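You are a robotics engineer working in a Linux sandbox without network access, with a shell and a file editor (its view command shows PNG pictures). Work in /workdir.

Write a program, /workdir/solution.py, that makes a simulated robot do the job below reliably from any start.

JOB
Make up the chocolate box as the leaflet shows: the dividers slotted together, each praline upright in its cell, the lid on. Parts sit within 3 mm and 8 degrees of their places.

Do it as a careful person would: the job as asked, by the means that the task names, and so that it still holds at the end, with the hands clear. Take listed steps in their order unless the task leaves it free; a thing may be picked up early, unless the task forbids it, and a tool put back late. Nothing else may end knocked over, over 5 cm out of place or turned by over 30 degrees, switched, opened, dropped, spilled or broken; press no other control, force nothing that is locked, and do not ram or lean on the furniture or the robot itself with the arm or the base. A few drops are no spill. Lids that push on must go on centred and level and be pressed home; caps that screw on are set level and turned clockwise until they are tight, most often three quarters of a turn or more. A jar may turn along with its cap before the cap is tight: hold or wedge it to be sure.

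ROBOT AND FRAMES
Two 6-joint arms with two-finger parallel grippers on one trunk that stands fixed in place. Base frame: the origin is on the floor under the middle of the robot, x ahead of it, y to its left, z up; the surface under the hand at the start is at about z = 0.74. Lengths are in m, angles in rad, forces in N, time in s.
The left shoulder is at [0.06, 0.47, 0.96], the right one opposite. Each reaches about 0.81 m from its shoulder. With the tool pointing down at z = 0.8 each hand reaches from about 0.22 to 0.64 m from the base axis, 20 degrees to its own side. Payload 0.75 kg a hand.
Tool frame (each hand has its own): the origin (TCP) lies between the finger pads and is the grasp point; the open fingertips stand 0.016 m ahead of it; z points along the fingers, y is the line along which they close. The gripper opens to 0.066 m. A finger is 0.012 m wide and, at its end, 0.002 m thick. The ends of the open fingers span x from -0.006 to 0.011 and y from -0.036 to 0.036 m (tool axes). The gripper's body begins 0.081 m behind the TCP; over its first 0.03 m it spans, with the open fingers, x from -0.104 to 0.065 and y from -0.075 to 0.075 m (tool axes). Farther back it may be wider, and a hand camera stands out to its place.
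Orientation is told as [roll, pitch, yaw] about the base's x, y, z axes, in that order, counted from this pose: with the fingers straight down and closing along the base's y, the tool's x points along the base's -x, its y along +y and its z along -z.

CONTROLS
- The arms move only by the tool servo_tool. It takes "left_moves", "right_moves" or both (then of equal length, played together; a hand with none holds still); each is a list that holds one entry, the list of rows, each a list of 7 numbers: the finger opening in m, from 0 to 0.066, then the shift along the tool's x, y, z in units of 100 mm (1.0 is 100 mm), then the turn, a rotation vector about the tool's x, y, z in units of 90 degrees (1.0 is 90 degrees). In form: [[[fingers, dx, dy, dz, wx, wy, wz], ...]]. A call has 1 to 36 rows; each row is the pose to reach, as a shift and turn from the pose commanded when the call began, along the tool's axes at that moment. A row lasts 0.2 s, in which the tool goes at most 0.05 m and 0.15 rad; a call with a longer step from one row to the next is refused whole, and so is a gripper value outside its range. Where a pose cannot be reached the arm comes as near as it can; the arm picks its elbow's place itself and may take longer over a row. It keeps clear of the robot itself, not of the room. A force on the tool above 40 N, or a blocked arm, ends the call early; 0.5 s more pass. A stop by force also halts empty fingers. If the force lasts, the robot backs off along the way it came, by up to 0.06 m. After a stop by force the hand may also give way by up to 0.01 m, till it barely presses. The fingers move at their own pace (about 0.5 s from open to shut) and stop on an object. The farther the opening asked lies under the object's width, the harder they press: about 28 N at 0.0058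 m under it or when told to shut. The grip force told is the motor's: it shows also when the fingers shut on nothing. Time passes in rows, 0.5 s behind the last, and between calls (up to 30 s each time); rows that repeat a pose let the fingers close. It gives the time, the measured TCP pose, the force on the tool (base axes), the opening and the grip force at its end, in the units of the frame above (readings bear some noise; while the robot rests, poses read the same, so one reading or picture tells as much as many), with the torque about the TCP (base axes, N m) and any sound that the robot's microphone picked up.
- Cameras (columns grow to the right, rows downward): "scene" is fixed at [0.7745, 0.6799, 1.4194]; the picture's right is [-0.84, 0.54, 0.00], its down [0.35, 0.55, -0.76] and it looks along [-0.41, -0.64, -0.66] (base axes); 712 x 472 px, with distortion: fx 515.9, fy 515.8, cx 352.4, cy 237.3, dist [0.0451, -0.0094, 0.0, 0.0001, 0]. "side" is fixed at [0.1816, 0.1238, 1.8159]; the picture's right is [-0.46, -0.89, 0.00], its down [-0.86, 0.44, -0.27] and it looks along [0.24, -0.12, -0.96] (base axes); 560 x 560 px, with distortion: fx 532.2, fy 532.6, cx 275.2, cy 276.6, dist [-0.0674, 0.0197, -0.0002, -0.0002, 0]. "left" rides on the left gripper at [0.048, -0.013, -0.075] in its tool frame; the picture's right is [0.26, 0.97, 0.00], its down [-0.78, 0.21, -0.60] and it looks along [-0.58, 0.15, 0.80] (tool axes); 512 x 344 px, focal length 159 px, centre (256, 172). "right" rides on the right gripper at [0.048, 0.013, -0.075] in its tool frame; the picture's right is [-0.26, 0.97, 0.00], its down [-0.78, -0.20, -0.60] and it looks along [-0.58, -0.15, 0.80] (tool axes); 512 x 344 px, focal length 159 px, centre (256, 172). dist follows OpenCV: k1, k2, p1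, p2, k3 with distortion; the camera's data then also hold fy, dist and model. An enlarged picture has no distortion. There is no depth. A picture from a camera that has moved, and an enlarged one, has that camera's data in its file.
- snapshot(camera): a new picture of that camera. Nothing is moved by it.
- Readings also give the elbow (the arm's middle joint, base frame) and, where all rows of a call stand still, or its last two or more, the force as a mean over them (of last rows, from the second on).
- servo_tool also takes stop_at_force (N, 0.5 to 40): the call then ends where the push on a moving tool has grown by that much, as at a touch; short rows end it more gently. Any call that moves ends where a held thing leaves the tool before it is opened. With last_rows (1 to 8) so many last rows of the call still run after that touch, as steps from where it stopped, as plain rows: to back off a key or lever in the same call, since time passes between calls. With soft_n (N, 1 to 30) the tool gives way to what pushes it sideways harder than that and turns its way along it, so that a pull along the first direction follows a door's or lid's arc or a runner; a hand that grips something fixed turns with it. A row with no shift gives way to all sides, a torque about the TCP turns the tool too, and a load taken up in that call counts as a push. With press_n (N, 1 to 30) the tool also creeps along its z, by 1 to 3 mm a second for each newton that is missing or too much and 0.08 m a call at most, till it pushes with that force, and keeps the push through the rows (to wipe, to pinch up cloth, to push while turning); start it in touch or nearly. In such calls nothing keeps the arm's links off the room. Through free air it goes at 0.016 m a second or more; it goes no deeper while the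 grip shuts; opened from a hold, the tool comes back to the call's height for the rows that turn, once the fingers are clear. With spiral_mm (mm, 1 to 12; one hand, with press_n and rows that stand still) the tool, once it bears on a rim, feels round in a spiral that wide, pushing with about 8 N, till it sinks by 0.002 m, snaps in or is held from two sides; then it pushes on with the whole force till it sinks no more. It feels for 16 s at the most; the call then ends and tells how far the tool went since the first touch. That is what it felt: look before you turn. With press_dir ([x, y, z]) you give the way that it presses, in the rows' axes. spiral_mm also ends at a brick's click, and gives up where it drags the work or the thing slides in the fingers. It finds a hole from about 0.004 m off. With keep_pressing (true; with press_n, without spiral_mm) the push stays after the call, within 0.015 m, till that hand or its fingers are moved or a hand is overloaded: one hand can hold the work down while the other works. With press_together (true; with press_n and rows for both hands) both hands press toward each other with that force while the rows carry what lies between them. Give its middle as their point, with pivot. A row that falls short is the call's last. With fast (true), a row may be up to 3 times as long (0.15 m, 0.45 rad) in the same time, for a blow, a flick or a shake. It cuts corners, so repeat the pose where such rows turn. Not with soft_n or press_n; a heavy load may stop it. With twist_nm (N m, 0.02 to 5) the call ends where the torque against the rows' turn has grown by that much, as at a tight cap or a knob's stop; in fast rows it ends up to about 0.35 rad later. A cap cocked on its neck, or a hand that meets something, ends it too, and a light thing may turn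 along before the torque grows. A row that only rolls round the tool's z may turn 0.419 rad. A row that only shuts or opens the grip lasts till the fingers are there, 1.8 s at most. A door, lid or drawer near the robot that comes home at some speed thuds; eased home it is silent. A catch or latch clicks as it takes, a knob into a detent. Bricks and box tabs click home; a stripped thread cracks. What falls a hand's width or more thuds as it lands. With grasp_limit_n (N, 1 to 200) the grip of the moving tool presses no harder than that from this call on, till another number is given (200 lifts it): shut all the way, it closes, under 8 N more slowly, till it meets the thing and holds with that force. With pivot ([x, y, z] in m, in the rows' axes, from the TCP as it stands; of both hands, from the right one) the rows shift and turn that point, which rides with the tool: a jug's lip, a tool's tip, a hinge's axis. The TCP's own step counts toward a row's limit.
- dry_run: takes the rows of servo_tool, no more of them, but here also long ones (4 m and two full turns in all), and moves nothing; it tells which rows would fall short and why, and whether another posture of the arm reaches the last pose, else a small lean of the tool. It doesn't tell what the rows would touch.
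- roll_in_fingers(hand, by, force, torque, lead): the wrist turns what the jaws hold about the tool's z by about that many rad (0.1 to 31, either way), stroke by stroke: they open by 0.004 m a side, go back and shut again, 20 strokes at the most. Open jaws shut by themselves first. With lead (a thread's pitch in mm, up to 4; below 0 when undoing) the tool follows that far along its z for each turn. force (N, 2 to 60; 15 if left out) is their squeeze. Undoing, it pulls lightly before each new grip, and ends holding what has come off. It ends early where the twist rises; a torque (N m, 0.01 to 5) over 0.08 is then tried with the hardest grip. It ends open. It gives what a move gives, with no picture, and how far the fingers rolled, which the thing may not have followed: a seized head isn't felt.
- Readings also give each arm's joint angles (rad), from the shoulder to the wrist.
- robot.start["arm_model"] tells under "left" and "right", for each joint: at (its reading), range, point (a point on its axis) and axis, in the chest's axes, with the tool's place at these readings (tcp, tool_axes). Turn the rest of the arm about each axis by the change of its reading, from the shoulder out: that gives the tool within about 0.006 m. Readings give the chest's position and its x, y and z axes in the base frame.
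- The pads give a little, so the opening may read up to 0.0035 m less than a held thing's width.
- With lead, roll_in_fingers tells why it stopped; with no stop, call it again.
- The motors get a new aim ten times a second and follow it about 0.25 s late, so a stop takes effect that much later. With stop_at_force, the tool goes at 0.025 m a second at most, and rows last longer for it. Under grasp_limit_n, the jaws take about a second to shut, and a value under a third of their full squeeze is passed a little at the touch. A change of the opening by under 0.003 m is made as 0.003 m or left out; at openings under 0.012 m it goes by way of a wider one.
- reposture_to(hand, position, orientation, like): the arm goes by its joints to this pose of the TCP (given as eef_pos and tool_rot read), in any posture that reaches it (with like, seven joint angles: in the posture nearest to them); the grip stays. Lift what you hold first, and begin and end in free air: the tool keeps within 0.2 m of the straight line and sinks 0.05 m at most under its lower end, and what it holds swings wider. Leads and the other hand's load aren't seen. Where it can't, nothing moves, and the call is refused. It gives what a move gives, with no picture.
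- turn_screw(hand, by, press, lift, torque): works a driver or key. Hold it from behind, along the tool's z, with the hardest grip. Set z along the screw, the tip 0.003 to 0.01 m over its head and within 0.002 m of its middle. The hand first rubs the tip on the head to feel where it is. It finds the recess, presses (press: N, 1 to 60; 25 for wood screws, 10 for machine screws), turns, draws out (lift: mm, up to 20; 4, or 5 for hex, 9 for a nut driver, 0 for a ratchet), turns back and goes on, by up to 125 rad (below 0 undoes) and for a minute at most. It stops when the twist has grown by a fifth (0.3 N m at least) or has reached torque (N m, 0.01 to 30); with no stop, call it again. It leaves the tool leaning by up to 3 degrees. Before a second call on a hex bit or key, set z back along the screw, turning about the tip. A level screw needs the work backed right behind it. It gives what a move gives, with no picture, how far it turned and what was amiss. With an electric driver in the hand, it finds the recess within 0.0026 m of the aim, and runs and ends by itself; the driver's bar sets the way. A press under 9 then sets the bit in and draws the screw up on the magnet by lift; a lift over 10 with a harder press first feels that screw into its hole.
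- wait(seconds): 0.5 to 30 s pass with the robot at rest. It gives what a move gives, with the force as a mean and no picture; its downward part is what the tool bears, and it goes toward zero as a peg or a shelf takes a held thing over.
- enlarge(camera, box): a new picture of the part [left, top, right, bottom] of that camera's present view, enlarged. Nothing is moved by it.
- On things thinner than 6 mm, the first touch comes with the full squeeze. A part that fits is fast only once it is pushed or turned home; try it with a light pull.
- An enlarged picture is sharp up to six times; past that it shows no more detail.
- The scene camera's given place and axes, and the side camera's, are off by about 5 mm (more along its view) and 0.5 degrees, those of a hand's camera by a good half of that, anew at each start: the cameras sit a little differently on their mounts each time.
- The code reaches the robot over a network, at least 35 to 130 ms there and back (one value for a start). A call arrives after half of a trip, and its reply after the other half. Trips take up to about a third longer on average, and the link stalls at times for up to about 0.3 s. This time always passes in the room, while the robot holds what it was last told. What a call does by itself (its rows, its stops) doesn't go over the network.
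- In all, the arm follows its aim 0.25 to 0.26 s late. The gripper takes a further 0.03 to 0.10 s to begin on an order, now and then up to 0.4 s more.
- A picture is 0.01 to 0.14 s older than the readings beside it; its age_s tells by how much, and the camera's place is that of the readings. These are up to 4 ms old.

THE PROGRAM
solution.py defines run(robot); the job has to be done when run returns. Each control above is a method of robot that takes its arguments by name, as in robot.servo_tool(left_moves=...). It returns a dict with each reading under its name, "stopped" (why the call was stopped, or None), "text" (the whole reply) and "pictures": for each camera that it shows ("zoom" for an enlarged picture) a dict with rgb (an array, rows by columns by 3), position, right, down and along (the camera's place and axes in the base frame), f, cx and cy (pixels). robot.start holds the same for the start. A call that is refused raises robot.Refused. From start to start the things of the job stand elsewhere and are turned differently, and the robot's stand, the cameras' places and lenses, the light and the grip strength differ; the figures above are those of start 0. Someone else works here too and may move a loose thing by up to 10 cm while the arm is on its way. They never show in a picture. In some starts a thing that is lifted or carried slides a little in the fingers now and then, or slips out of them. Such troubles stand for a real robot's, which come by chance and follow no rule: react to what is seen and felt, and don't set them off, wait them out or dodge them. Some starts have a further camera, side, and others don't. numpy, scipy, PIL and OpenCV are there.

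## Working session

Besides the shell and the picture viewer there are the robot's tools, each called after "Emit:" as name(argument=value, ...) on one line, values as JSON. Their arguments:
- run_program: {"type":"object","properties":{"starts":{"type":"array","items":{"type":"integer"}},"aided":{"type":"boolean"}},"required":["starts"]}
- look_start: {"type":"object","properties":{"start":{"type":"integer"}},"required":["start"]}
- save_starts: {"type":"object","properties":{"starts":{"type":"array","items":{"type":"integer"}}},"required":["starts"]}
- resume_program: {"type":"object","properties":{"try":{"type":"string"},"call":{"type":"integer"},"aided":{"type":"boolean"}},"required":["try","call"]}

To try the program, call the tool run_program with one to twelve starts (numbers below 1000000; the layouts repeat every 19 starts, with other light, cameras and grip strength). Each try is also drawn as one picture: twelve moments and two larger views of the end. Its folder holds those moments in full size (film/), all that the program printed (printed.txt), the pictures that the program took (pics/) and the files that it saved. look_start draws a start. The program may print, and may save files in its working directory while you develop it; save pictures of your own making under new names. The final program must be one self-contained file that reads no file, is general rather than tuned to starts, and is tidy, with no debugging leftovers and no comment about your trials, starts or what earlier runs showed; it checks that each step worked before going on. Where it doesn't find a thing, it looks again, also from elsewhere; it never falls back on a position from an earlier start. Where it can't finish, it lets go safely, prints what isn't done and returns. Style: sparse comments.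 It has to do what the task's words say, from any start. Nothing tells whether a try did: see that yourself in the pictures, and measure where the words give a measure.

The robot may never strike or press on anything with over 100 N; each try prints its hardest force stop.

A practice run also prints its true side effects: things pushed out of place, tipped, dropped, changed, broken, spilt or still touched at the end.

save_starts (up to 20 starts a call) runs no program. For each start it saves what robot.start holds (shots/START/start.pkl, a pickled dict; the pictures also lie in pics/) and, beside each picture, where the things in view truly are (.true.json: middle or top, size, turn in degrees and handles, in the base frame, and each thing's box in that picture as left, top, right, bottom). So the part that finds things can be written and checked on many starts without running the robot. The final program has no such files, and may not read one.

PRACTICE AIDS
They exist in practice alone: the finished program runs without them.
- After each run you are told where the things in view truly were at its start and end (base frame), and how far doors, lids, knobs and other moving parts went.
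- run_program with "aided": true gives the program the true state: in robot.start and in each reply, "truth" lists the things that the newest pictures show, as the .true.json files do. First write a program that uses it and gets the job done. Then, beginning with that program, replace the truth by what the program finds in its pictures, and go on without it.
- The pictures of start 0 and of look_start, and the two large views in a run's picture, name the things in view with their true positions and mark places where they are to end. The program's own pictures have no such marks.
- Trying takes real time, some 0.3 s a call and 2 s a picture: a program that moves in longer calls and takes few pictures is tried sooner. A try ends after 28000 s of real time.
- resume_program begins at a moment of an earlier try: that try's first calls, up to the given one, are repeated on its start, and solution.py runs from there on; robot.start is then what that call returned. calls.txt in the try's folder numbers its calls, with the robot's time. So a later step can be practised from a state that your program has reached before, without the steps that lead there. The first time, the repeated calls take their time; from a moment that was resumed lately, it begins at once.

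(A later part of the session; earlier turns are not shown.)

```bash
cd /workdir && ls && wc -l src/* && cat src/75_dividers*
```

```text
build.py
dev
final_v1.py
final_v2.py
final_v3.py
pics
runs
shots
solution.py
src
src_v1
src_v10
src_v11
src_v12
src_v13
src_v14
src_v15
src_v16
src_v17
src_v2
src_v3
src_v4
src_v5
src_v6
src_v7
src_v8
src_v9
start0
truth.py
v
    95 src/10_geom.py
   213 src/20_vision.py
    94 src/30_shapes.py
   251 src/40_arm.py
   150 src/50_find.py
    89 src/55_pralines_seen.py
   193 src/60_cell.py
   302 src/70_table.py
   281 src/75_dividers.py
   497 src/80_pralines.py
   196 src/85_lid.py
    65 src/90_run.py
  2426 total
# ---------------------------------------------------------------- dividers

LONG_PLACE = flat(0, 0, FLOOR, 0)
SHORT_PLACES = [flat(x * MM, 0, FLOOR, np.pi / 2) for x in (0, 40, -40)]
IN_HOLDER = (1 * MM, 2 * MM, 0.5 * MM, 1.5 * DEG, 0.1 * DEG, 1.5 * DEG)
IN_HAND = (4 * MM, 0.5 * MM, 4 * MM, 0.15 * DEG, 4 * DEG, 0.5 * DEG)
KNOWN_IN_HAND = (0.3 * MM, 0.4 * MM, 0.2 * MM, 0.3 * DEG, 0.2 * DEG, 0.4 * DEG)
IN_BOX = (0.5 * MM, 3 * MM, 3 * MM, 2 * DEG, 1 * DEG, 3 * DEG)
ON_FLOOR = (0.5 * MM, 2 * MM, 0.3 * MM, 1 * DEG, 0.2 * DEG, 2 * DEG)
ENTRY = RIM - FLOOR


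def shifted(pose, lengthwise=(0,), up=(0,), pitches=(0,)):
    return [pose @ moved([0, 0, 0, 0, pitch * DEG, 0]) @ Pose([x * MM, 0, z * MM])
            for pitch in pitches for x in lengthwise for z in up]


def drawn_to_end(view, pose):
    """A short divider's pose, slid lengthwise to where the view shows its nearer end."""
    shifts, end = np.arange(-20, 20, 0.05) * MM, np.sign((pose.inv @ view.pose.p)[0]) * SHORT.length / 2 * MM
    at, beyond = view.project(pose @ [[x, 0, DIVIDER_HEIGHT] for x in (end, end + np.sign(end) * MM)])
    scale = norm(beyond - at)
    edge, found = find_edges(view, at[None], (beyond - at)[None] / scale, GOLD, 14 * scale)
    misses = view.project(pose @ [[end + x, 0, DIVIDER_HEIGHT] for x in shifts]) - edge
    return pose @ Pose([shifts[np.linalg.norm(misses, axis=1).argmin()] * found[0], 0, 0])


class DividerStep:
    """The left hand sets one divider, watched by the right hand's camera."""

    def __init__(self, table, kind, place):
        self.table, self.arm, self.kind, self.place = table, table.left, kind, place
        self.held, self.inside, self.lost_at = None, False, None
        self.strict, self.bias, self.along, self.depth, self.skew = 3, np.zeros(3), kind.along, kind.depth, kind.skew

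    def run(self):
        for _ in range(16):
            try:
                if self.holds():
                    if self.enter():
                        self.seat()
                elif not self.inside:
                    self.fetch()
                elif self.correct():
                    return self.table.packed.append((self.kind, self.place))
            except Stopped:
                self.lost_at = self.arm.pose.p
        raise Trouble("a divider could not be set")

    def grasp(self, pose):
        arm = self.arm
        tool = level(pose, pose.p[2]) @ pinch(self.along, 0, DIVIDER_HEIGHT - self.depth, 0)
        lean = np.clip((arm.stretch(tool) - 0.58) / 0.2, 0, 0.07)
        R = turn(np.cross(tool.p - arm.chain.shoulder, UP) / arm.stretch(tool) * lean)
        return Pose(tool @ [0, 0, TIP], R @ tool.R) @ Pose([0, 0, -TIP])

    def handy(self, pose):
        """The way round in which the hand best reaches it."""
        ways = [way for way in both_ways(pose) if self.arm.can(self.grasp(way) + UP * 0.04, 0.6)]
        if not ways:
            raise Trouble("a divider is out of reach")
        return min(ways, key=lambda way: abs(wrap(way.yaw - self.arm.bearing(way.p))))

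    def pinch(self, pose):
        arm, goal = self.arm, self.grasp(pose)
        arm.opening = 0.016
        arm.line(goal + UP * 0.012, goal, step=0.006)
        arm.trim(goal, (0, 0, TIP), (0.8, 0.8, 1.2), 8)
        x, _, z = goal.R.T @ level(pose, 0).R[:, 0]
        self.held = Pose((arm.pose.inv @ pose).p * [1, 0, 1], turn([0, np.arctan2(-z, x), 0]))
        arm.grip(0, grasp_limit_n=200)
        log('pinched',round(arm.gap*1e3,2),arm.pose.inv@pose)  #DBG
        return self.holds()

    def holds(self):
        return self.arm.opening == 0 and 0.2 * MM < self.arm.gap < 3.5 * MM

    def let_go(self):
        arm = self.arm
        arm.grip(0.014)
        arm.line(arm.pose + UP * 0.016, arm.pose + UP * 0.046, step=0.008)

    def fetch(self):
        table, arm, kind = self.table, self.arm, self.kind
        if self.lost_at is not None or not table.dividers[kind]:
            self.search(arm.chain.shoulder + [0.38, -0.15, 0] if self.lost_at is None else self.lost_at)
        pose = self.handy(table.dividers[kind].pop())
        self.lost_at = pose.p
        arm.opening = 0.036
        table.travel(arm, self.grasp(pose) + UP * 0.05)
        for shifts, sigma, reach in ((range(-21, 22, 7), STANDING, (8, 4, 2, 1)), ((0,), IN_HOLDER, (3, 1.5, 1))):
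            view = table.zoom(arm, corners(kind, pose), (8 + max(shifts)) * MM)
            fit = Fit.best([view], [*kind, *kind.holder], shifted(pose, shifts), [SHINE, GOLD], sigma, reach)
            log('close',view.n,fit.pose,round(fit.share,2),fit.count); keep(view,[(kind,fit.pose)],[fit])  #DBG
            if fit.share < 0.4:
                return
            pose = fit.pose
            arm.line(self.grasp(pose) + UP * 0.02, step=0.01)
        if self.pinch(pose):
            arm.line(arm.pose + UP * 0.012, step=0.006)
        else:
            self.let_go()

    def search(self, near):
        self.arm.opening = WIDE
        for views in self.table.searches(self.arm, np.r_[near[:2], TABLE]):
            self.table.find_dividers(views, self.kind)
            if self.table.dividers[self.kind]:
                return self.table.station()
        raise Trouble("a divider is not found")

    def tool(self, height, askew=0):
        return self.table.box @ (self.place + self.bias) @ flat(0, 0, height, askew * self.skew) @ self.held.inv

    def fit(self, views, guesses, sigma):
        table = self.table
        others = [(BOX, table.box)] + [(kind, table.box @ place) for kind, place in table.packed
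                                       if kind is not self.kind or norm(place.p - self.place.p) > MM]
        fit = Fit.best(views, self.kind, guesses, [SHINE, GOLD], sigma, others=others)
        log('  fit: hand',self.arm.pose.inv@fit.pose,'place',(table.box@self.place).inv@turned_like(fit.pose,table.box@self.place),round(fit.share,2),fit.count,self.arm.force); [keep(v,[(self.kind,fit.pose)],[fit]) for v in views]  #DBG
        return fit

    def measure(self, sigma):
        """Measures the box and the divider in the hand; tells whether both were seen."""
        guess = self.arm.pose @ self.held
        views = self.table.watch([(self.kind, guess)])
        if not views:
            return False
        fit = self.fit_held(views, [guess], sigma)
        if sigma is IN_HAND and fit.share < (0.75 if self.kind is LONG else 0.6):
            lengthwise = (-12, -6, 0, 6, 12) if self.kind is LONG else (0,)
            slid = self.fit_held(views, shifted(guess, lengthwise, (0, -5, 5), (-8, 0, 8)), sigma)
            fit = slid if slid.share > fit.share + 0.05 else fit
        if fit.share > 0.4:
            self.held = self.arm.pose.inv @ fit.pose
        if self.kind is SHORT:
            self.find_slot(views)
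        return True

    def fit_held(self, views, guesses, sigma):
        if self.kind is SHORT:
            sigma = (0.2 * MM, *sigma[1:])
            guesses = [drawn_to_end(views[0], self.fit(views, guesses, sigma).pose)]
        return self.fit(views, guesses, sigma)

    def find_slot(self, views):
        """Shifts the aim toward where the long divider stands."""
        table = self.table
        others = [(BOX, table.box), (SHORT, self.arm.pose @ self.held)] + table.contents(table.box)[1:]
        fit = Fit(views, LONG, table.box @ LONG_PLACE, [SHINE, GOLD], ON_FLOOR, (3, 1.5, 1), others=others)
        slot = table.box.inv @ fit.pose @ [self.place.p[0], 0, DIVIDER_HEIGHT / 2]
        log('  slot',slot*1e3,round(fit.share,2),fit.count); [keep(v,[(LONG,fit.pose)],[fit]) for v in views]  #DBG
        if fit.share > 0.5:
            self.bias = np.clip(slot - self.place.p, -1.2 * MM, 1.2 * MM) * [0.5, 1, 0]

    def choose_way(self):
        """Which way round and askew it enters: within reach, and with its face toward the watching camera."""
        arm, sight, options = self.arm, self.table.right.camera.p - self.table.box @ self.place.p, []
        for self.place, self.skew in product(both_ways(self.place), (self.kind.skew, -self.kind.skew)):
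            if all(arm.can(self.tool(0.04, askew), 0.595) for askew in (0, 1)):
                tool, face_on = self.tool(0), abs(self.tool(0, 1).R[:, 1] @ sight)
                options.append((arm.stretch(tool) - 0.02 * (tool.R[:, 0] @ sight + face_on), self.place, self.skew))
        if not options:
            raise Trouble("the box is out of reach")
        _, self.place, self.skew = min(options, key=lambda option: option[0])

    def aim(self, height, askew, within):
        """Tells whether it got there; it backs off from what it lands on."""
        arm, goal, middle = self.arm, self.tool(height, askew), self.held @ [0, 0, DIVIDER_HEIGHT / 2]
        arm.line(goal, step=0.004)
        if (arm.pose @ middle - goal @ middle)[2] > 4.5 * MM:
            log('  blocked',height,goal.inv@arm.pose,arm.force)  #DBG
            arm.line(arm.pose + UP * 0.004)
            return False
        arm.trim(goal, middle, within)
        return True

    def enter(self):
        """Lowers the divider askew between the walls and turns it straight there; tells whether it got in."""
        table, arm = self.table, self.arm
        low = 0.005 if self.kind is LONG else ENTRY - 0.003
        self.choose_way()
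        table.travel(arm, self.tool(ENTRY + 0.012, 1))
        if not self.measure(IN_HAND):
            table.recover_box()
            return False
        self.inside = True
        hover = partial(self.aim, ENTRY + 0.003, 1, (1.2, 1.2, 1.5))
        return (hover() and self.measure(IN_HAND) and hover()
                and self.aim(low, 1, (0.9, 0.9, 1)) and self.aim(low, 0, (0.8, 0.8, 1.2)))

    def height(self):
        return ((self.table.box @ self.place).inv @ self.arm.pose @ self.held).p[2]

    def seat(self):
        """Lowers it to the floor, a short one through the slots, and lets go; if it lands on something, lifts it out."""
        arm = self.arm
        above = 0.0015 if self.kind is LONG else 0.0125
        for _ in range(4):
            arm.line(self.tool(above + 0.001), step=0.004)
            if self.height() > above + 0.006:
                log('  ON TOP',self.height(),arm.force)  #DBG
                return arm.line(arm.pose + UP * 0.025, step=0.005)
            self.measure(KNOWN_IN_HAND)
            if self.aim(above, 0, (0.6, 0.6, 1.2)) and self.kind is SHORT:
                arm.line(self.tool(0.006), step=0.003)
                log('  mouth',(self.table.box @ self.place).inv @ arm.pose @ self.held,arm.force)  #DBG
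                # Pressing on from higher up, where the slots have not met, would topple the long divider.
                if self.height() < 0.009:
                    arm.trim(self.tool(0.005), self.held.p, (1.2, 1.2, 1.8), 6)
                if self.height() < 0.008:
                    arm.line(self.tool(0.001), step=0.003)
            log('  seat',_,(self.table.box @ self.place).inv @ arm.pose @ self.held,arm.force,round(arm.gap*1e3,2))  #DBG
            if not self.holds() or self.height() < 0.0075:
                break
        return self.let_go() if not self.holds() or self.height() < 0.016 else arm.line(arm.pose + UP * 0.025, step=0.005)

    def outlooks(self):
        box = self.table.box
        above, aside = self.grasp(self.handy(box @ self.place)) + UP * 0.046, box.R[:, 0] * 0.055 * (self.kind is SHORT)
        return sorted([above + aside, above + -aside], key=self.arm.stretch) + [above]

    def inspect(self):
        """Where the divider stands, from its place; None if it shows neither from close by nor from farther off."""
        table = self.table
        for poses in (self.outlooks, lambda: [table.viewpoint(self.arm, table.box.p, 0.2, side) for side in (0.4, -0.4, 0)]):
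            views = table.overlook(poses, [(self.kind, self.place)])
            place = table.box @ self.place
            turned = [place @ flat(0, 0, 0, angle * DEG) for angle in (-13, -6, 6, 13) if self.kind is SHORT]
            fit = self.fit(views, shifted(place, up=(0, 5, 10)) + turned, IN_BOX)
            if fit.share > 0.5:
                return place.inv @ fit.pose
        return None

    def correct(self):
        """Tells whether the divider sits in its place; if it is off, sets it anew."""
        miss = self.inspect()
        if miss is None:
            raise Trouble("a divider is not seen standing in the box")
        aside = max(abs((miss @ [x, 0, 0.01])[1]) for x in (-0.04, 0.04))
        log(' CHECK',self.kind.length,miss,round(aside*1e3,1))  #DBG
        centred = self.kind is SHORT or aside < 1.4 * MM and (abs((miss @ [0, 0, 0.01])[1]) < 0.8 * MM or self.strict <= 0)
        if centred and aside < 2.5 * MM and miss.p[2] < 2 * MM and miss.tilt < 6 * DEG:
            return True
        self.strict -= 1
        if self.kind is SHORT and miss.p[2] > 2 * MM and self.strict % 2 == 0:
            DividerStep(self.table, LONG, LONG_PLACE).square(-20 * MM, 13 * MM, 0.03)
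            return False
        pose = self.handy(self.table.box @ self.place @ miss)
        self.place = turned_like(self.place, self.table.box.inv @ pose)
        self.table.travel(self.arm, self.grasp(pose) + UP * 0.03)
        if self.pinch(pose):
            self.seat()
        else:
            self.let_go()
        return False

    def square(self, along, depth, opening):
        """Closes the fingers on the divider where it ought to stand."""
        arm, self.along, self.depth = self.arm, along, depth
        goal = self.grasp(self.handy(self.table.box @ self.place))
        arm.opening = opening
        self.table.travel(arm, goal + UP * 0.03)
        for pose in (goal + UP * (depth + 4.5 * MM), goal):
            arm.line(pose, step=0.005)
            arm.trim(pose, (0, 0, TIP), (0.8, 0.6, 1), 10)
        arm.grip(0, grasp_limit_n=200)
        log('  squared',self.kind.length,arm.gap,goal.inv@arm.pose,arm.force)  #DBG
        arm.grip(0.0122)
        arm.line(arm.pose + UP * 0.016, arm.pose + UP * 0.046, step=0.008)

    def straighten(self):
        """Squares a short divider again that has turned during packing; there is little room between the pralines."""
        for _ in range(3):
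            miss = self.inspect()
            log(' SQUARE',miss,true_miss(self.table,0,self.place))  #DBG
            if miss is None or abs(miss.yaw) < 4 * DEG:
                return
            self.square(10 * MM, 4.5 * MM, 0.0122)
```

```bash
cd /workdir && cat runs/059_start317/log.txt | head -200; cat dev/x26.py
```

```text
anchor left [ 0.  -0.   0.   0.   0.1  0. ] [[0.0, 0.0, 0.0, 0.0, 0.0, 0.0], [0.0, 0.0, 0.0, 0.0, 0.0, 0.0]] None
anchor right [-0.  -0.   0.   0.1  0.1 -0. ] [[0.0, 0.0, 0.0, 0.0, 0.0, 0.0], [0.0, 0.0, 0.0, 0.0, 0.0, 0.0]] None
BIAS [ 0.   -3.22  0.  ]
STEP finding the box 0.8
tips <[ 3.   0.4 -0.6] [-0. -0.  0.]> 0.99
cal left 0 3 (<[309.7 523.  734.5] [-6.3 -4.7 69.7]>, 0.33)
tips <[ 3.   0.4 -0.6] [-0. -0.  0.]> 0.96
cal left 1 5 None
tips <[ 3.   0.4 -0.6] [-0. -0.  0.]> 0.96
cal left 2 7 (<[310.  520.4 728.9] [-9.  -5.6 69.3]>, 0.34)
tips <[ 3.   0.4 -0.6] [-0. -0.  0.]> 0.99
cal left 0 9 (<[477.4 136.5 740.1] [-3.1  1.7 21.1]>, 0.88)
    10 <[477.6 136.9 742.4] [-2.6  0.7 21.1]> 0.97 472
    misfit [0.]
tips <[ 3.   0.4 -0.6] [-0. -0.  0.]> 0.96
cal left 1 12 (<[480.3 154.4 739.2] [ 0.6  0.1 21. ]>, 0.98)
    13 <[480.5 154.5 740.1] [-0.1 -0.3 21.1]> 1.0 376
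    misfit [0.2 0.2]
tips <[ 3.   0.4 -0.6] [-0. -0.  0.]> 0.97
cal left 2 15 (<[483.1 151.  737.6] [-1.1 -1.5 21.9]>, 0.96)
    16 <[482.5 151.8 740.3] [ 0.7 -0.5 21.8]> 1.0 501
    misfit [0.2 0.3 0.5]
cal left 3 17 (<[479.8 152.3 737.7] [-1.1 -0.9 24.2]>, 0.91)
    18 <[479.8 153.5 739.7] [-0.1 -0.  24.4]> 0.99 383
    misfit [0.3 0.4 0.5 0.4]
cal left 4 19 (<[479.9 153.3 739.6] [ 0.1 -0.2 24.3]>, 0.97)
    20 <[480.1 153.5 740.3] [-0.   0.1 24.3]> 1.0 434
    misfit [0.3 0.3 0.5 0.4 0.3]
cal left 5 21 (<[480.5 152.3 737. ] [-2.2 -0.4 24.6]>, 0.93)
    22 <[480.4 153.3 739.5] [-0.2 -0.3 24.5]> 1.0 488
    misfit [0.5 0.5 0.4 0.4 0.3 0.7]
cal left 6 23 (<[480.6 153.7 738.8] [ 0.3  0.6 24.8]>, 0.99)
    24 <[480.6 153.6 739.8] [ 0.1  0.2 24.8]> 0.99 384
    misfit [0.5 0.4 0.5 0.4 0.3 0.8 0.4]
cal left 7 25 (<[480.6 152.3 737.8] [-0.8 -0.8 25. ]>, 1.0)
    26 <[480.6 153.1 739.8] [ 0.1 -0.  24.7]> 1.0 459
    misfit [0.5 0.5 0.4 0.4 0.3 0.8 0.4 0.4]
tips <[ 5.8 -0.5  3.2] [-0.  0.  0.]> 0.95
cal right 0 28 (<[479.9 152.5 738.8] [ 4.2  1.  22. ]>, 1.0)
    29 <[479.3 151.8 740.1] [ 3.2  1.1 22. ]> 1.0 480
    misfit [0.5 0.5 0.5 0.4 0.3 0.8 0.4 0.4 0. ]
tips <[ 5.8 -0.5  3.2] [-0.  0.  0.]> 0.91
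cal right 1 31 (<[471.7 148.2 736.6] [-0.6  0.1 23.6]>, 0.96)
    32 <[471.8 147.6 737.6] [-0.6  0.2 23.9]> 0.77 319
    misfit [0.5 0.5 0.5 0.4 0.3 0.7 0.5 0.4 1.1 1.2]
tips <[ 5.8 -0.5  3.2] [-0.  0.  0.]> 0.94
cal right 2 34 (<[475.1 148.7 736.4] [ 0.3  0.2 24.3]>, 0.98)
    35 <[474.9 147.1 737.8] [-0.4  0.3 24.5]> 0.96 447
    misfit [0.6 0.4 0.8 0.5 0.4 0.5 0.6 0.5 1.5 1.3 0.9]
cal right 3 36 (<[478.7 148.  738. ] [ 0.3 -1.1 24.3]>, 0.91)
    37 <[477.2 146.2 741. ] [ 0.2 -0.  24.6]> 1.0 495
    misfit [0.7 0.4 0.9 0.5 0.4 0.5 0.6 0.6 1.3 1.4 1.1 1. ]
cal right 4 38 (<[476.6 147.  740.3] [ 0.2 -0.  24.8]>, 1.0)
    39 <[476.5 146.9 740.7] [ 0.4 -0.  24.7]> 1.0 450
    misfit [0.7 0.4 1.  0.6 0.4 0.5 0.6 0.7 1.2 1.4 1.2 0.7 1. ]
cal right 5 40 (<[477.6 147.7 739.5] [ 0.9  0.  24.6]>, 0.98)
    41 <[476.3 146.7 740.5] [ 0.1  0.3 24.6]> 1.0 406
    misfit [0.7 0.4 1.  0.5 0.4 0.5 0.6 0.7 1.1 1.5 1.3 0.7 0.8 1.2]
cal right 6 42 (<[476.2 147.  738.7] [ 0.5 -0.4 24.5]>, 1.0)
    43 <[475.9 146.4 739.6] [ 0.3  0.1 24.7]> 0.96 409
    misfit [0.8 0.4 1.  0.6 0.5 0.5 0.6 0.8 1.  1.5 1.5 0.7 0.8 1.2 1. ]
cal right 7 44 (<[476.7 147.4 738.8] [ 0.4  0.1 24.7]>, 1.0)
    45 <[476.5 145.6 739.6] [ 0.3  0.3 24.6]> 0.85 373
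    misfit [0.8 0.4 1.1 0.6 0.5 0.5 0.6 0.8 0.8 1.6 1.7 0.8 0.8 1.1 0.8 1.9]
cal left 0 46 (<[476.6 146.1 737.7] [-1.2  0.3 24.7]>, 0.89)
    47 <[476.2 146.9 739.9] [ 0.  -0.1 24.8]> 1.0 407
    misfit [0.7 0.5 1.1 0.5 0.5 0.6 0.7 0.8 0.9 1.6 1.7 0.8 0.8 1.1 0.8 1.9 0.4]
cal left 1 48 (<[476.2 146.7 739.2] [ 0.6  0.3 24.7]>, 0.99)
    49 <[476.3 146.9 740. ] [ 0.   0.2 24.8]> 0.99 355
    misfit [0.7 0.4 1.1 0.5 0.5 0.6 0.6 0.8 0.9 1.6 1.7 0.8 0.8 1.1 0.8 1.9 0.4 0.4]
STEP finding the parts 107.8
div [(0.94, [566, 390]), (0.52, [500, 388])]
div [(0.89, [498, 354]), (0.85, [428, 340]), (0.79, [494, 470]), (0.42, [486, 314]), (0.38, [434, 380])]
stock 0.244 <[376.8 506.9 747.1] [-0.1  0.1 72.2]> [[<[567.7 391.7 745.3] [ 0.  0. 90.]>], [<[498.5 352.5 744.5] [ 0. -0. 90.]>, <[431.4 344.  746.1] [ 0.  -0.  90.8]>, <[497.7 473.1 745.7] [-0.   0.  89.5]>]] [[0.55, -0.226], [0.334, -0.262], [0.294, -0.034], [0.424, -0.226], [0.448, -0.284], [0.596, -0.106], [0.438, -0.068], [0.502, -0.07], [0.658, -0.064], [0.678, 0.336], [0.252, -0.1], [0.256, -0.544]]
STEP bringing the box within reach 127.1
spot <[354.  74. 740.] [  0.   0. 150.]> 7.139
close left 67 <[476.2 146.6 740.1] [ 0.2 -0.  24.8]> 0.98 441
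carry <[-10.   40.2  32. ] [  0. 180.   0.]> <[354.  74. 740.] [  0.   0. -30.]> [0.   0.   0.02]
close left 68 <[476.1 146.3 739.9] [ 0.2  0.2 24.7]> 0.99 259
     trim 2 True [ 0.4 -1.4  0.9  0.1] [-0.3 -1.5 -1.9] [ 1.3 -1.4  1.5]
wall 0.001
close left 70 <[354.5  74.3 740.4] [ -0.1  -0.  -30.1]> 1.0 392
STEP the long divider 193.0
close 71 <[569.2 390.4 745.3] [ -0.    0.  -90.1]> 0.75 326
close 72 <[569.3 390.1 745.2] [  0.2  -0.2 -90.1]> 0.77 336
     trim 3 True [ 0.6 -0.7 -0.   0.4] [ 0.2 -1.1 -0. ] [ 1.1 -0.7  0.4]
pinched 0.9 <[-20.5   0.   29. ] [  0.3 180.   -0.7]>
  watch 73 <[354.1  74.1 740.8] [ -0.4   0.2 -30.1]> 0.97 232
  watch 74 <[355.1  73.8 740.2] [ -0.4   0.3 -30.1]> 0.92 291
  fit: hand <[-20.    0.4  28.2] [ -0.3 179.7   0.2]> place <[-0.2 -3.5 38.8] [ 0.1 -0.4 14.5]> 0.82 399 [ 0.  -0.6  3.1]
     trim 1 True [-0.2 -1.   1.3  0.1] [-0.2 -1.   1.3] [2.4 0.1 2.5]
  watch 75 <[354.   74.2 741. ] [ -0.4   0.1 -30. ]> 0.99 227
  watch 76 <[355.3  74.1 740.3] [  0.1   0.  -29.9]> 0.89 278
  fit: hand <[-20.2   0.3  27.3] [ -0.2 180.    0.4]> place <[ 1.1 -2.5 29.2] [-0.4 -0.2 15. ]> 0.85 416 [ 5.  -6.9 -4.7]
     trim 5 True [ 1.  -0.6 -0.1  0.3] [-1.3 -1.8 -2.2] [ 1.5 -0.6  0.3]
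     trim 4 True [-0.6 -0.8 -0.8 -0. ] [-2.3 -1.7 -2.6] [-0.4 -0.8 -0.2]
     trim 2 True [-0.6 -0.7  0.2 -0.1] [-0.6 -0.9  0.2] [ 0.7 -0.7  0.5]
  watch 77 <[353.9  74.3 740.8] [ -0.2   0.  -30.3]> 0.98 186
  watch 78 <[355.   74.4 740.6] [  0.5   0.  -29.9]> 1.0 213
  fit: hand <[-20.1  -0.2  28.1] [ -0.7 179.6   1.3]> place <[ 0.1 -2.6  1.8] [-0.8 -0.2 -0.1]> 0.84 409 [-6.7  6.8  3. ]
     trim 10 True [-0.3 -0.2 -0.7 -0.1] [-1.  -1.6 -1.7] [ 1.2 -0.2 -0.7]
  seat 0 <[ 0.2 -3.2  2.2] [-0.1  0.4  0.1]> [-4.9  7.   2.1] 0.9
  watch 79 <[354.1  74.4 740.7] [ -0.1   0.1 -30.6]> 0.99 465
  watch 80 <[355.1  74.5 740.1] [  0.    0.  -30.5]> 0.79 289
  fit: hand <[-20.8  -2.9  74.9] [  -1.  -180.    -0.1]> place <[-0.1 -2.1 -0.2] [-0. -0.  1.]> 0.9 612 [  7.7 -10.2  -4.4]
SKIP CHECK <[-0.1 -2.1 -0.2] [-0. -0.  1.]>
STEP short divider 1 246.0
close 81 <[498.2 472.6 745.2] [-0.1  0.  89.9]> 0.85 186
close 82 <[498.4 472.8 745. ] [-0.7 -0.6 89.9]> 0.76 178
     trim 1 True [ 0.  -0.7  0.2  0. ] [ 0.  -0.7  0.2] [ 0.9 -0.7  0.3]
pinched 0.9 <[13.3 -0.  29.9] [  -0.  -179.8   -1.5]>
  watch 83 <[354.   74.2 740.6] [ -0.3   0.1 -30.6]> 0.97 339
  watch 84 <[355.1  74.6 740.1] [ -0.1   0.  -30.5]> 0.81 301
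  fit: hand <[13.   0.1 29.1] [ -1.2 178.9   0.1]> place <[-1.2 -2.9 41. ] [ -1.   -1.1 -20.6]> 0.7 163 [ 0.9 -1.2  3.6]
  fit: hand <[13.2  0.1 29.3] [ -1.  179.4   0.2]> place <[-1.4 -2.8 40.8] [ -1.   -0.7 -20.5]> 0.7 162 [ 0.9 -1.2  3.6]
  slot [-0.15 -2.12 13.38] 0.87 575
     trim 2 True [-0.6  0.9  0.   0.2] [-0.6  0.5  0. ] [1.7 0.9 2.3]
  watch 85 <[354.1  74.3 740.7] [ -0.3   0.1 -30.6]> 0.98 321
  watch 86 <[355.   74.5 740.1] [ -0.1   0.  -30.5]> 0.8 295
  fit: hand <[13.2  0.2 29.4] [ -0.4 179.7   0.3]> place <[-2.4 -0.  29.6] [ -0.2   0.5 -19.8]> 0.71 161 [ 1.4 -3.5 -0.5]
  fit: hand <[13.3  0.3 29.5] [ -0.2 180.    0.4]> place <[-2.5  0.1 29.5] [ -0.2   0.8 -19.6]> 0.75 169 [ 1.4 -3.5 -0.5]
  slot [-0.22 -2.15 13.41] 0.88 572
     trim 5 True [-0.7 -1.1 -0.5 -0.1] [-0.7 -1.7 -0.5] [-0.3 -1.1  0.3]
     trim 0 True [-0.1 -0.8 -0.8 -0.1] [-0.1 -0.8 -0.8] [-0.1 -0.8 -0.8]
     trim 5 True [-0.2 -0.6 -0.3  0.2] [-0.9 -1.4 -1.7] [ 1.3 -0.6 -0.1]
  watch 87 <[354.3  73.6 740.6] [ -0.3   0.1 -30.5]> 0.97 258
  watch 88 <[354.9  74.  740.1] [ -0.    0.  -30.3]> 0.8 292
  fit: hand <[13.2 -0.1 29.6] [  0. 180.   0.]> place <[-0.2  0.2 13.6] [-0.3 -0.  -0.1]> 0.59 116 [ 2.3 -1.7  3.6]
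  fit: hand <[13.2 -0.1 29.6] [ -0.1 180.   -0. ]> place <[-0.2  0.2 13.5] [-0.2 -0.  -0.2]> 0.58 112 [ 2.3 -1.7  3.6]
  slot [-0.   -4.85 14.49] 0.34 227
     trim 10 True [-0.3 -0.7 -0.4 -0.3] [-1.  -1.4 -1.5] [ 1.2 -0.7  1.2]
  mouth <[-0.9 -0.7  6. ] [-0.4 -0.2  0. ]> [-3.4  4.3  3.3]
     trim 0 True [-0.7 -0.6 -1.  -0. ] [-0.7 -0.6 -1. ] [-0.7 -0.6 -1. ]
  seat 0 <[-1.2 -1.1  1.8] [-0.5 -0.1  0. ]> [-3.1  5.   5.5] 0.9
  watch 89 <[354.   73.7 740.4] [  0.2  -0.1 -30.4]> 0.96 301
  watch 90 <[354.8  73.3 740.1] [  0.    0.  -30.2]> 0.81 309
  fit: hand <[ 9.4 55.8 74.3] [179.5  -0.2  -0.4]> place <[-0.7 -0.7  2.3] [-0.4 -0.2  0.1]> 0.86 251 [ 1.7 -1.4  3. ]
 CHECK 77 <[-0.7 -0.7  2.3] [-0.4 -0.2  0.1]> 0.7
     trim 6 True [-0.   0.5 -0.1  0.1] [-0.  -1.2 -0.1] [0.4 0.5 0.4]
     trim 1 True [ 0.4 -0.4 -0.2  0.5] [-0.6 -0.4 -0.6] [ 0.4  0.8 -0.2]
  squared 157 0.0 <[-1.4  0.4 -1.3] [ 0.  -0.   0.5]> [-5.   5.1 -0.4]
  watch 91 <[353.6  73.9 740.5] [  0.1  -0.1 -30.4]> 0.95 372
  watch 92 <[354.8  73.1 740.2] [  0.    0.  -30.2]> 0.81 310
  fit: hand <[10.2 55.  74.8] [179.5   0.1  -0.4]> place <[-0.6 -0.7  2.3] [-0.4 -0.2  0. ]> 0.86 255 [ 1.9 -2.   4. ]
 CHECK 77 <[-0.6 -0.7  2.3] [-0.4 -0.2  0. ]> 0.7
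     trim 6 True [-1.1 -0.5  0.9  0.2] [-1.3 -1.7  0.8] [ 1.9 -0.4  1.5]
pinched 0.9 <[11.9 -0.8 28.8] [  -0.3 -179.5    0.7]>
  watch 93 <[353.8  72.7 741.3] [  0.1  -0.1 -30.3]> 0.97 264
  watch 94 <[355.   72.8 740.7] [  0.6  -0.  -30. ]> 1.0 188
  fit: hand <[11.6 -0.3 29.1] [   0.3 -179.9    0.1]> place <[-0.5 -0.5 11.4] [ 0.1  0.2 -0.3]> 0.5 76 [  8.9 -11.2  -5.8]
  fit: hand <[11.6 -0.4 29.1] [   0.5 -179.8    0.1]> place <[-0.4 -0.6 11.4] [ 0.1  0.3 -0.4]> 0.51 78 [  8.9 -11.2  -5.8]
  slot [ 0.09 -4.09 13.6 ] 0.24 151
     trim 3 True [ 0.6 -0.4 -1.2 -0.1] [-2.2 -1.1 -3.8] [ 0.6 -0.4 -0.7]
  mouth <[ 0.9 -0.4  5.8] [0.1 0.1 0.1]> [ 0.9 -1.8  3.2]
     trim 0 True [ 0.4 -0.2 -0.8 -0.1] [ 0.4 -0.2 -0.8] [ 0.4 -0.2 -0.8]
  seat 0 <[ 0.7 -0.9  0.9] [-0.   0.3  0.1]> [-1.5  1.8  5.7] 0.9
  watch 95 <[353.8  72.6 741. ] [  0.1  -0.1 -30. ]> 0.96 313
  watch 96 <[354.7  71.7 740.2] [ -0.    0.  -29.9]> 0.8 309
  fit: hand <[11.2 51.7 75. ] [  -1.  -177.2   -0.5]> place <[-0.1 -1.5  2.3] [0.1 2.5 0.3]> 0.83 236 [ 7.2 -9.4 -3.2]
 CHECK 77 <[-0.1 -1.5  2.3] [0.1 2.5 0.3]> 1.7
     trim 7 True [-0.5 -0.8  0.3  0.3] [-0.7 -0.9  0.3] [-0.   0.9  0.8]
     trim 3 True [ 0.3 -0.2 -0.5  0.1] [ 0.3 -0.9 -0.5] [ 0.3 -0.2 -0.3]
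  squared 157 0.0 <[ 0.7 -0.6 -0.6] [-0.   0.1  0.1]> [-0.7  0.5 -3.2]
  watch 97 <[353.6  72.5 740.3] [  0.3  -0.  -30.1]> 0.94 356
  watch 98 <[354.7  71.7 740.2] [ -0.    0.  -29.9]> 0.81 309
  fit: hand <[10.6 52.4 74.4] [  -0.1 -177.2    0.1]> place <[-0.2 -1.4  2.2] [0.2 2.5 0.3]> 0.82 231 [ 0.  -1.1  3.4]
 CHECK 77 <[-0.2 -1.4  2.2] [0.2 2.5 0.3]> 1.7
     trim 0 True [ 0.6  0.2 -0.1  0.3] [ 0.6  0.2 -0.1] [ 0.6  0.2 -0.1]
pinched 0.9 <[11.7  0.7 29.3] [  -0.2 -177.2    0.5]>
  watch 99 <[352.5  71.  741.2] [  0.1  -0.1 -29.9]> 0.95 260
  watch 100 <[353.7  70.7 740.6] [  0.6   0.  -29.6]> 0.98 196
  fit: hand <[11.8 -0.5 30.1] [   0.1 -179.9    0.1]> place <[-0.3 -0.  13. ] [ 0.2  0.2 -0. ]> 0.62 90 [ 0.9 -0.9 -6.4]
  fit: hand <[10.6 -0.6 30. ] [   0.1 -179.9    0. ]> place <[ 0.9 -0.1 13.1] [ 0.2  0.2 -0. ]> 0.59 83 [ 0.9 -0.9 -6.4]
  slot [ 0.06 -3.75 13.6 ] 0.21 127
     trim 2 True [ 0.  -0.2  0.5  0.3] [-0.5 -0.3 -1.8] [ 1.  -0.2  0.9]
  mouth <[ 0.9 -0.6  5.1] [-0.1  0.3 -0.3]> [-2.3  2.8  3.4]
     trim 0 True [ 0.6 -0.1 -0.1  0.3] [ 0.6 -0.1 -0.1] [ 0.6 -0.1 -0.1]
  seat 0 <[ 1.1 -0.2  1.9] [-0.1  0.3 -0.3]> [0.9 0.9 3.1] 0.9
  watch 101 <[352.6  70.8 740.8] [  0.3  -0.  -29.7]> 0.94 367
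  watch 102 <[353.5  69.9 740.2] [  0.    0.  -29.6]> 0.81 319
  fit: hand <[11.9 52.6 74.6] [  -0.1 -177.4   -0.2]> place <[-0.5 -0.3  2.2] [ 0.2  2.4 -0.3]> 0.83 248 [ 6.1 -9.7 -3.6]
 CHECK 77 <[-0.5 -0.3  2.2] [ 0.2  2.4 -0.3]> 0.5
     trim 3 True [ 0.2 -0.4  0.1 -0. ] [ 0.1 -0.7  0.1] [ 0.9 -0.4  0.5]
     trim 3 True [ 0.6 -0.4 -0.7  0.2] [ 0.2 -0.4 -0.7] [ 0.6  0.9 -0.6]
  squared 157 0.0 <[ 0.3  0.7 -0.8] [ 0.   0.2 -0. ]> [-1.2  1.2 -1.4]
  watch 103 <[352.7  70.5 740.7] [  0.2  -0.1 -29.8]> 0.95 372
  watch 104 <[353.5  69.9 740.2] [  0.    0.  -29.6]> 0.8 317
  fit: hand <[13.  55.3 73.1] [   0.4 -177.3    0.3]> place <[-0.5 -0.3  2.3] [ 0.2  2.5 -0.2]> 0.84 235 [ 1.1 -1.5  2.8]
 CHECK 77 <[-0.5 -0.3  2.3] [ 0.2  2.5 -0.2]> 0.5
     trim 1 True [ 0.3 -0.1  0.6  0.3] [ 0.3 -0.1  0.6] [1.2 0.  0.9]
pinched 0.9 <[12.   0.  29.4] [  -0.5 -177.1    0. ]>
  watch 105 <[351.8  70.5 741. ] [  0.3  -0.1 -29.8]> 0.94 257
  watch 106 <[353.4  70.1 740.6] [  0.6  -0.  -29.5]> 1.0 201
  fit: hand <[11.7 -0.9 29.3] [  -0.2 -179.9    0.2]> place <[-0.2  0.4 14. ] [ 0.2 -0.2  0.3]> 0.64 89 [ 0.5 -0.4 -6.7]
  fit: hand <[10.8 -1.1 29.2] [   0.3 -179.9    0.2]> place <[ 0.7  0.2 14.1] [ 0.2 -0.1 -0. ]> 0.6 88 [ 0.5 -0.4 -6.7]
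  slot [ 0.06 -3.72 13.63] 0.22 139
     trim 0 True [ 0.3 -0.2  1.2  0. ] [ 0.3 -0.2  1.2] [ 0.3 -0.2  1.2]
  mouth <[ 1.1 -1.6  4.6] [-0.5  0.4 -0.1]> [-3.1  3.3  3.2]
     trim 1 True [-0.1  0.3 -0.   0.1] [-0.1  0.3 -0. ] [1.4 0.5 0.4]
  seat 0 <[2.4 0.9 2.6] [ 0.2 -0.  -0. ]> [ 1.3 -1.9  3. ] 0.9

_correct=DividerStep.correct
def _bad_correct(self):
    if self.kind is LONG and self.strict==3: log('SKIP CHECK',self.inspect()); return True
    return _correct(self)
DividerStep.correct=_bad_correct
_steps=steps
def steps(table):
    S=_steps(table); rng=np.random.default_rng(int(abs(table.right.q[0])*1e6))
    S[4][1].__self__.bias=np.array([0,rng.choice([-1,1])*rng.uniform(1.8,4)*MM,0]); log('BIAS',S[4][1].__self__.bias*1e3)
    return S[:2]+S[3:8]
```

```bash
cd /workdir && cp -r src src_v18 && cat src/30_shapes.py && cd dev && python3 see.py 059_start317 85-90 3 640
```

```text
# ---------------------------------------------------------------- the things (mm; origin in the middle of the underside)

TABLE = 0.74
BOARD = TABLE + 6 * MM
FLOOR = 3.2 * MM
RIM = 30 * MM
DIVIDER_HEIGHT = 21 * MM
LID_HEIGHT = 14 * MM


def cuboid(xs, ys, zs):
    return [(x, y, z) for x in xs for y in ys for z in zs]


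def plate(outline):
    return Part([(x, y, z) for x, z in outline for y in (-1, 1)], GOLD)


def top_edge(x0, x1):
    return Part(cuboid((x0, x1), (-1, 1), (21, 21.02)), SHINE)


def tooth(x0, x1, bevel0, bevel1):
    return [plate([(x0, 10.5), (x0, 18), (x0 + bevel0, 21), (x1 - bevel1, 21), (x1, 18), (x1, 10.5)]),
            top_edge(x0 + bevel0, x1 - bevel1)]


class Divider:
    """A kind of divider: its solids, its holder's, where it is pinched (mm) and how far askew it enters the box."""

    def __init__(self, parts, length, holder, along, depth, skew):
        self.parts, self.length, self.along, self.depth, self.skew = parts, length, along * MM, depth * MM, skew * DEG
        self.holder = [Part(cuboid((-holder, holder), (1.4 * s, 9.4 * s), (0, 6)), OTHER) for s in (-1, 1)]

    def __iter__(self):
        return iter(self.parts)


BOX = ([Part(cuboid((-81.5, 81.5), (39 * s, 41.5 * s), (0, 30)), RED) for s in (-1, 1)]
       + [Part(cuboid((79 * s, 81.5 * s), (-39, 39), (0, 30)), RED) for s in (-1, 1)]
       + [Part(cuboid((-79, 79), (-39, 39), (0, 4.4)), OTHER)])
LONG = Divider([plate([(-78.5, 0), (78.5, 0), (78.5, 10.5), (-78.5, 10.5)])] + tooth(-78.5, -41.35, 0, 1.35)
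               + tooth(-38.65, -1.35, 1.35, 1.35) + tooth(1.35, 38.65, 1.35, 1.35) + tooth(41.35, 78.5, 1.35, 0),
               length=157, holder=47, along=-20, depth=9, skew=15)
SHORT = Divider([plate([(-38.5, 10.5), (38.5, 10.5), (38.5, 21), (-38.5, 21)]), top_edge(-38.5, 38.5)]
                + [plate([(38.5 * s, 0), (2.7 * s, 0), (1.35 * s, 3), (1.35 * s, 10.5), (38.5 * s, 10.5)]) for s in (-1, 1)],
                length=77, holder=24, along=12, depth=7, skew=20)
LID = ([Part(cuboid((-84, 84), (-44, 44), (0, 14)), RED),
        Part(cuboid((-80.3, 80.3), (-40.3, 40.3), (14, 14.05)), OTHER),
        Part(cuboid((-84.3, 84.3), (-9, 9), (0.2, 14.3)), GOLD)]
       + [Part(cuboid((3 * s,), (-9, 9), (14, 25)) + cuboid((22 * s, 39 * s), (-9, 9), (14, 38)), GOLD) for s in (-1, 1)])


def lathe(profile, stuff):
    angles = np.arange(18) * 20 * DEG
    return Part([(r * np.cos(a), r * np.sin(a), z) for r, z in profile for a in angles], stuff)


# A praline's origin is the middle of its cup's rim.
CUP_HEIGHT = 11 * MM
DOMES = {RED: [(11.9, 0), (11.7, 3.5), (10.3, 7), (7, 9.1), (2, 9.8)],
         GOLD: [(12.2, 0), (12.1, 6.5), (11.1, 8.9), (8.5, 10)],
         BLUE: [(12.2, 0), (11.5, 2.9), (9, 6.9), (5.4, 9.8), (1.3, 11.3)],
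         WHITE: [(12.3, 0), (12.1, 4.6), (10.9, 7.4), (7.5, 9), (3, 9.3)]}
PRALINE = {colour: [lathe([(10.7, -10.7), (13.3, 0)], CUP), lathe(dome, colour)] for colour, dome in DOMES.items()}


def fingertips(gap):
    return [Part([(x, s * (gap * 500 + y), z) for x, y, z in cuboid((-2.5, 7.6), (0, 1.45), (16,))
                  + [(-11.4, 2.1, -14), (14.8, 2.1, -14), (-11.4, 14.7, -14), (13.5, 14.7, -14)]], DARK) for s in (-1, 1)]


def finger_hulls(gap):
    """Corner lists (m, tool axes) that enclose the fingers."""
    hulls = (cuboid((-3.3, 8.4), (-0.5, 2.2), (16.7,)) + cuboid((-19, 21), (3.5, 26), (-40,)),
             cuboid((-19, 20), (4, 24), (-36,)) + cuboid((-23, 29), (4.5, 27), (-47, -58))
             + cuboid((-23, 26), (4.5, 30), (-81,)))
    return [(np.array(hull) * MM + [0, gap / 2, 0]) * [1, s, 1] for hull in hulls for s in (-1, 1)]


HAND_HULLS = [np.array(cuboid((-104, 70), (-78, 78), (-62, -125))) * MM,
              np.array(cuboid((-70, 50), (-45, 45), (-125, -240))) * MM]
HAND_POINTS = np.array(cuboid(range(-104, 70, 13), range(-78, 79, 13), (-81,))
                       + cuboid((30, 50, 70), range(-39, 40, 13), (-64,))
                       + cuboid((-104, -60, 70), (-78, 0, 78), (-100, -125))
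                       + cuboid((-70, 50), (-45, 45), range(-145, -250, -20))) * MM


def finger_points(gap):
    """Points on the fingers' outer edges (m, tool axes)."""
    return np.array([(x, s * (gap * 500 + y), 16 - h) for h in np.r_[0:20:0.5, 20:60:4] for s in (-1, 1)
                     for x in (-2.5 - 0.3 * h, 2.5, 7.6 + 0.24 * h) for y in (0, 1.45 + 0.44 * h)]) * MM
```

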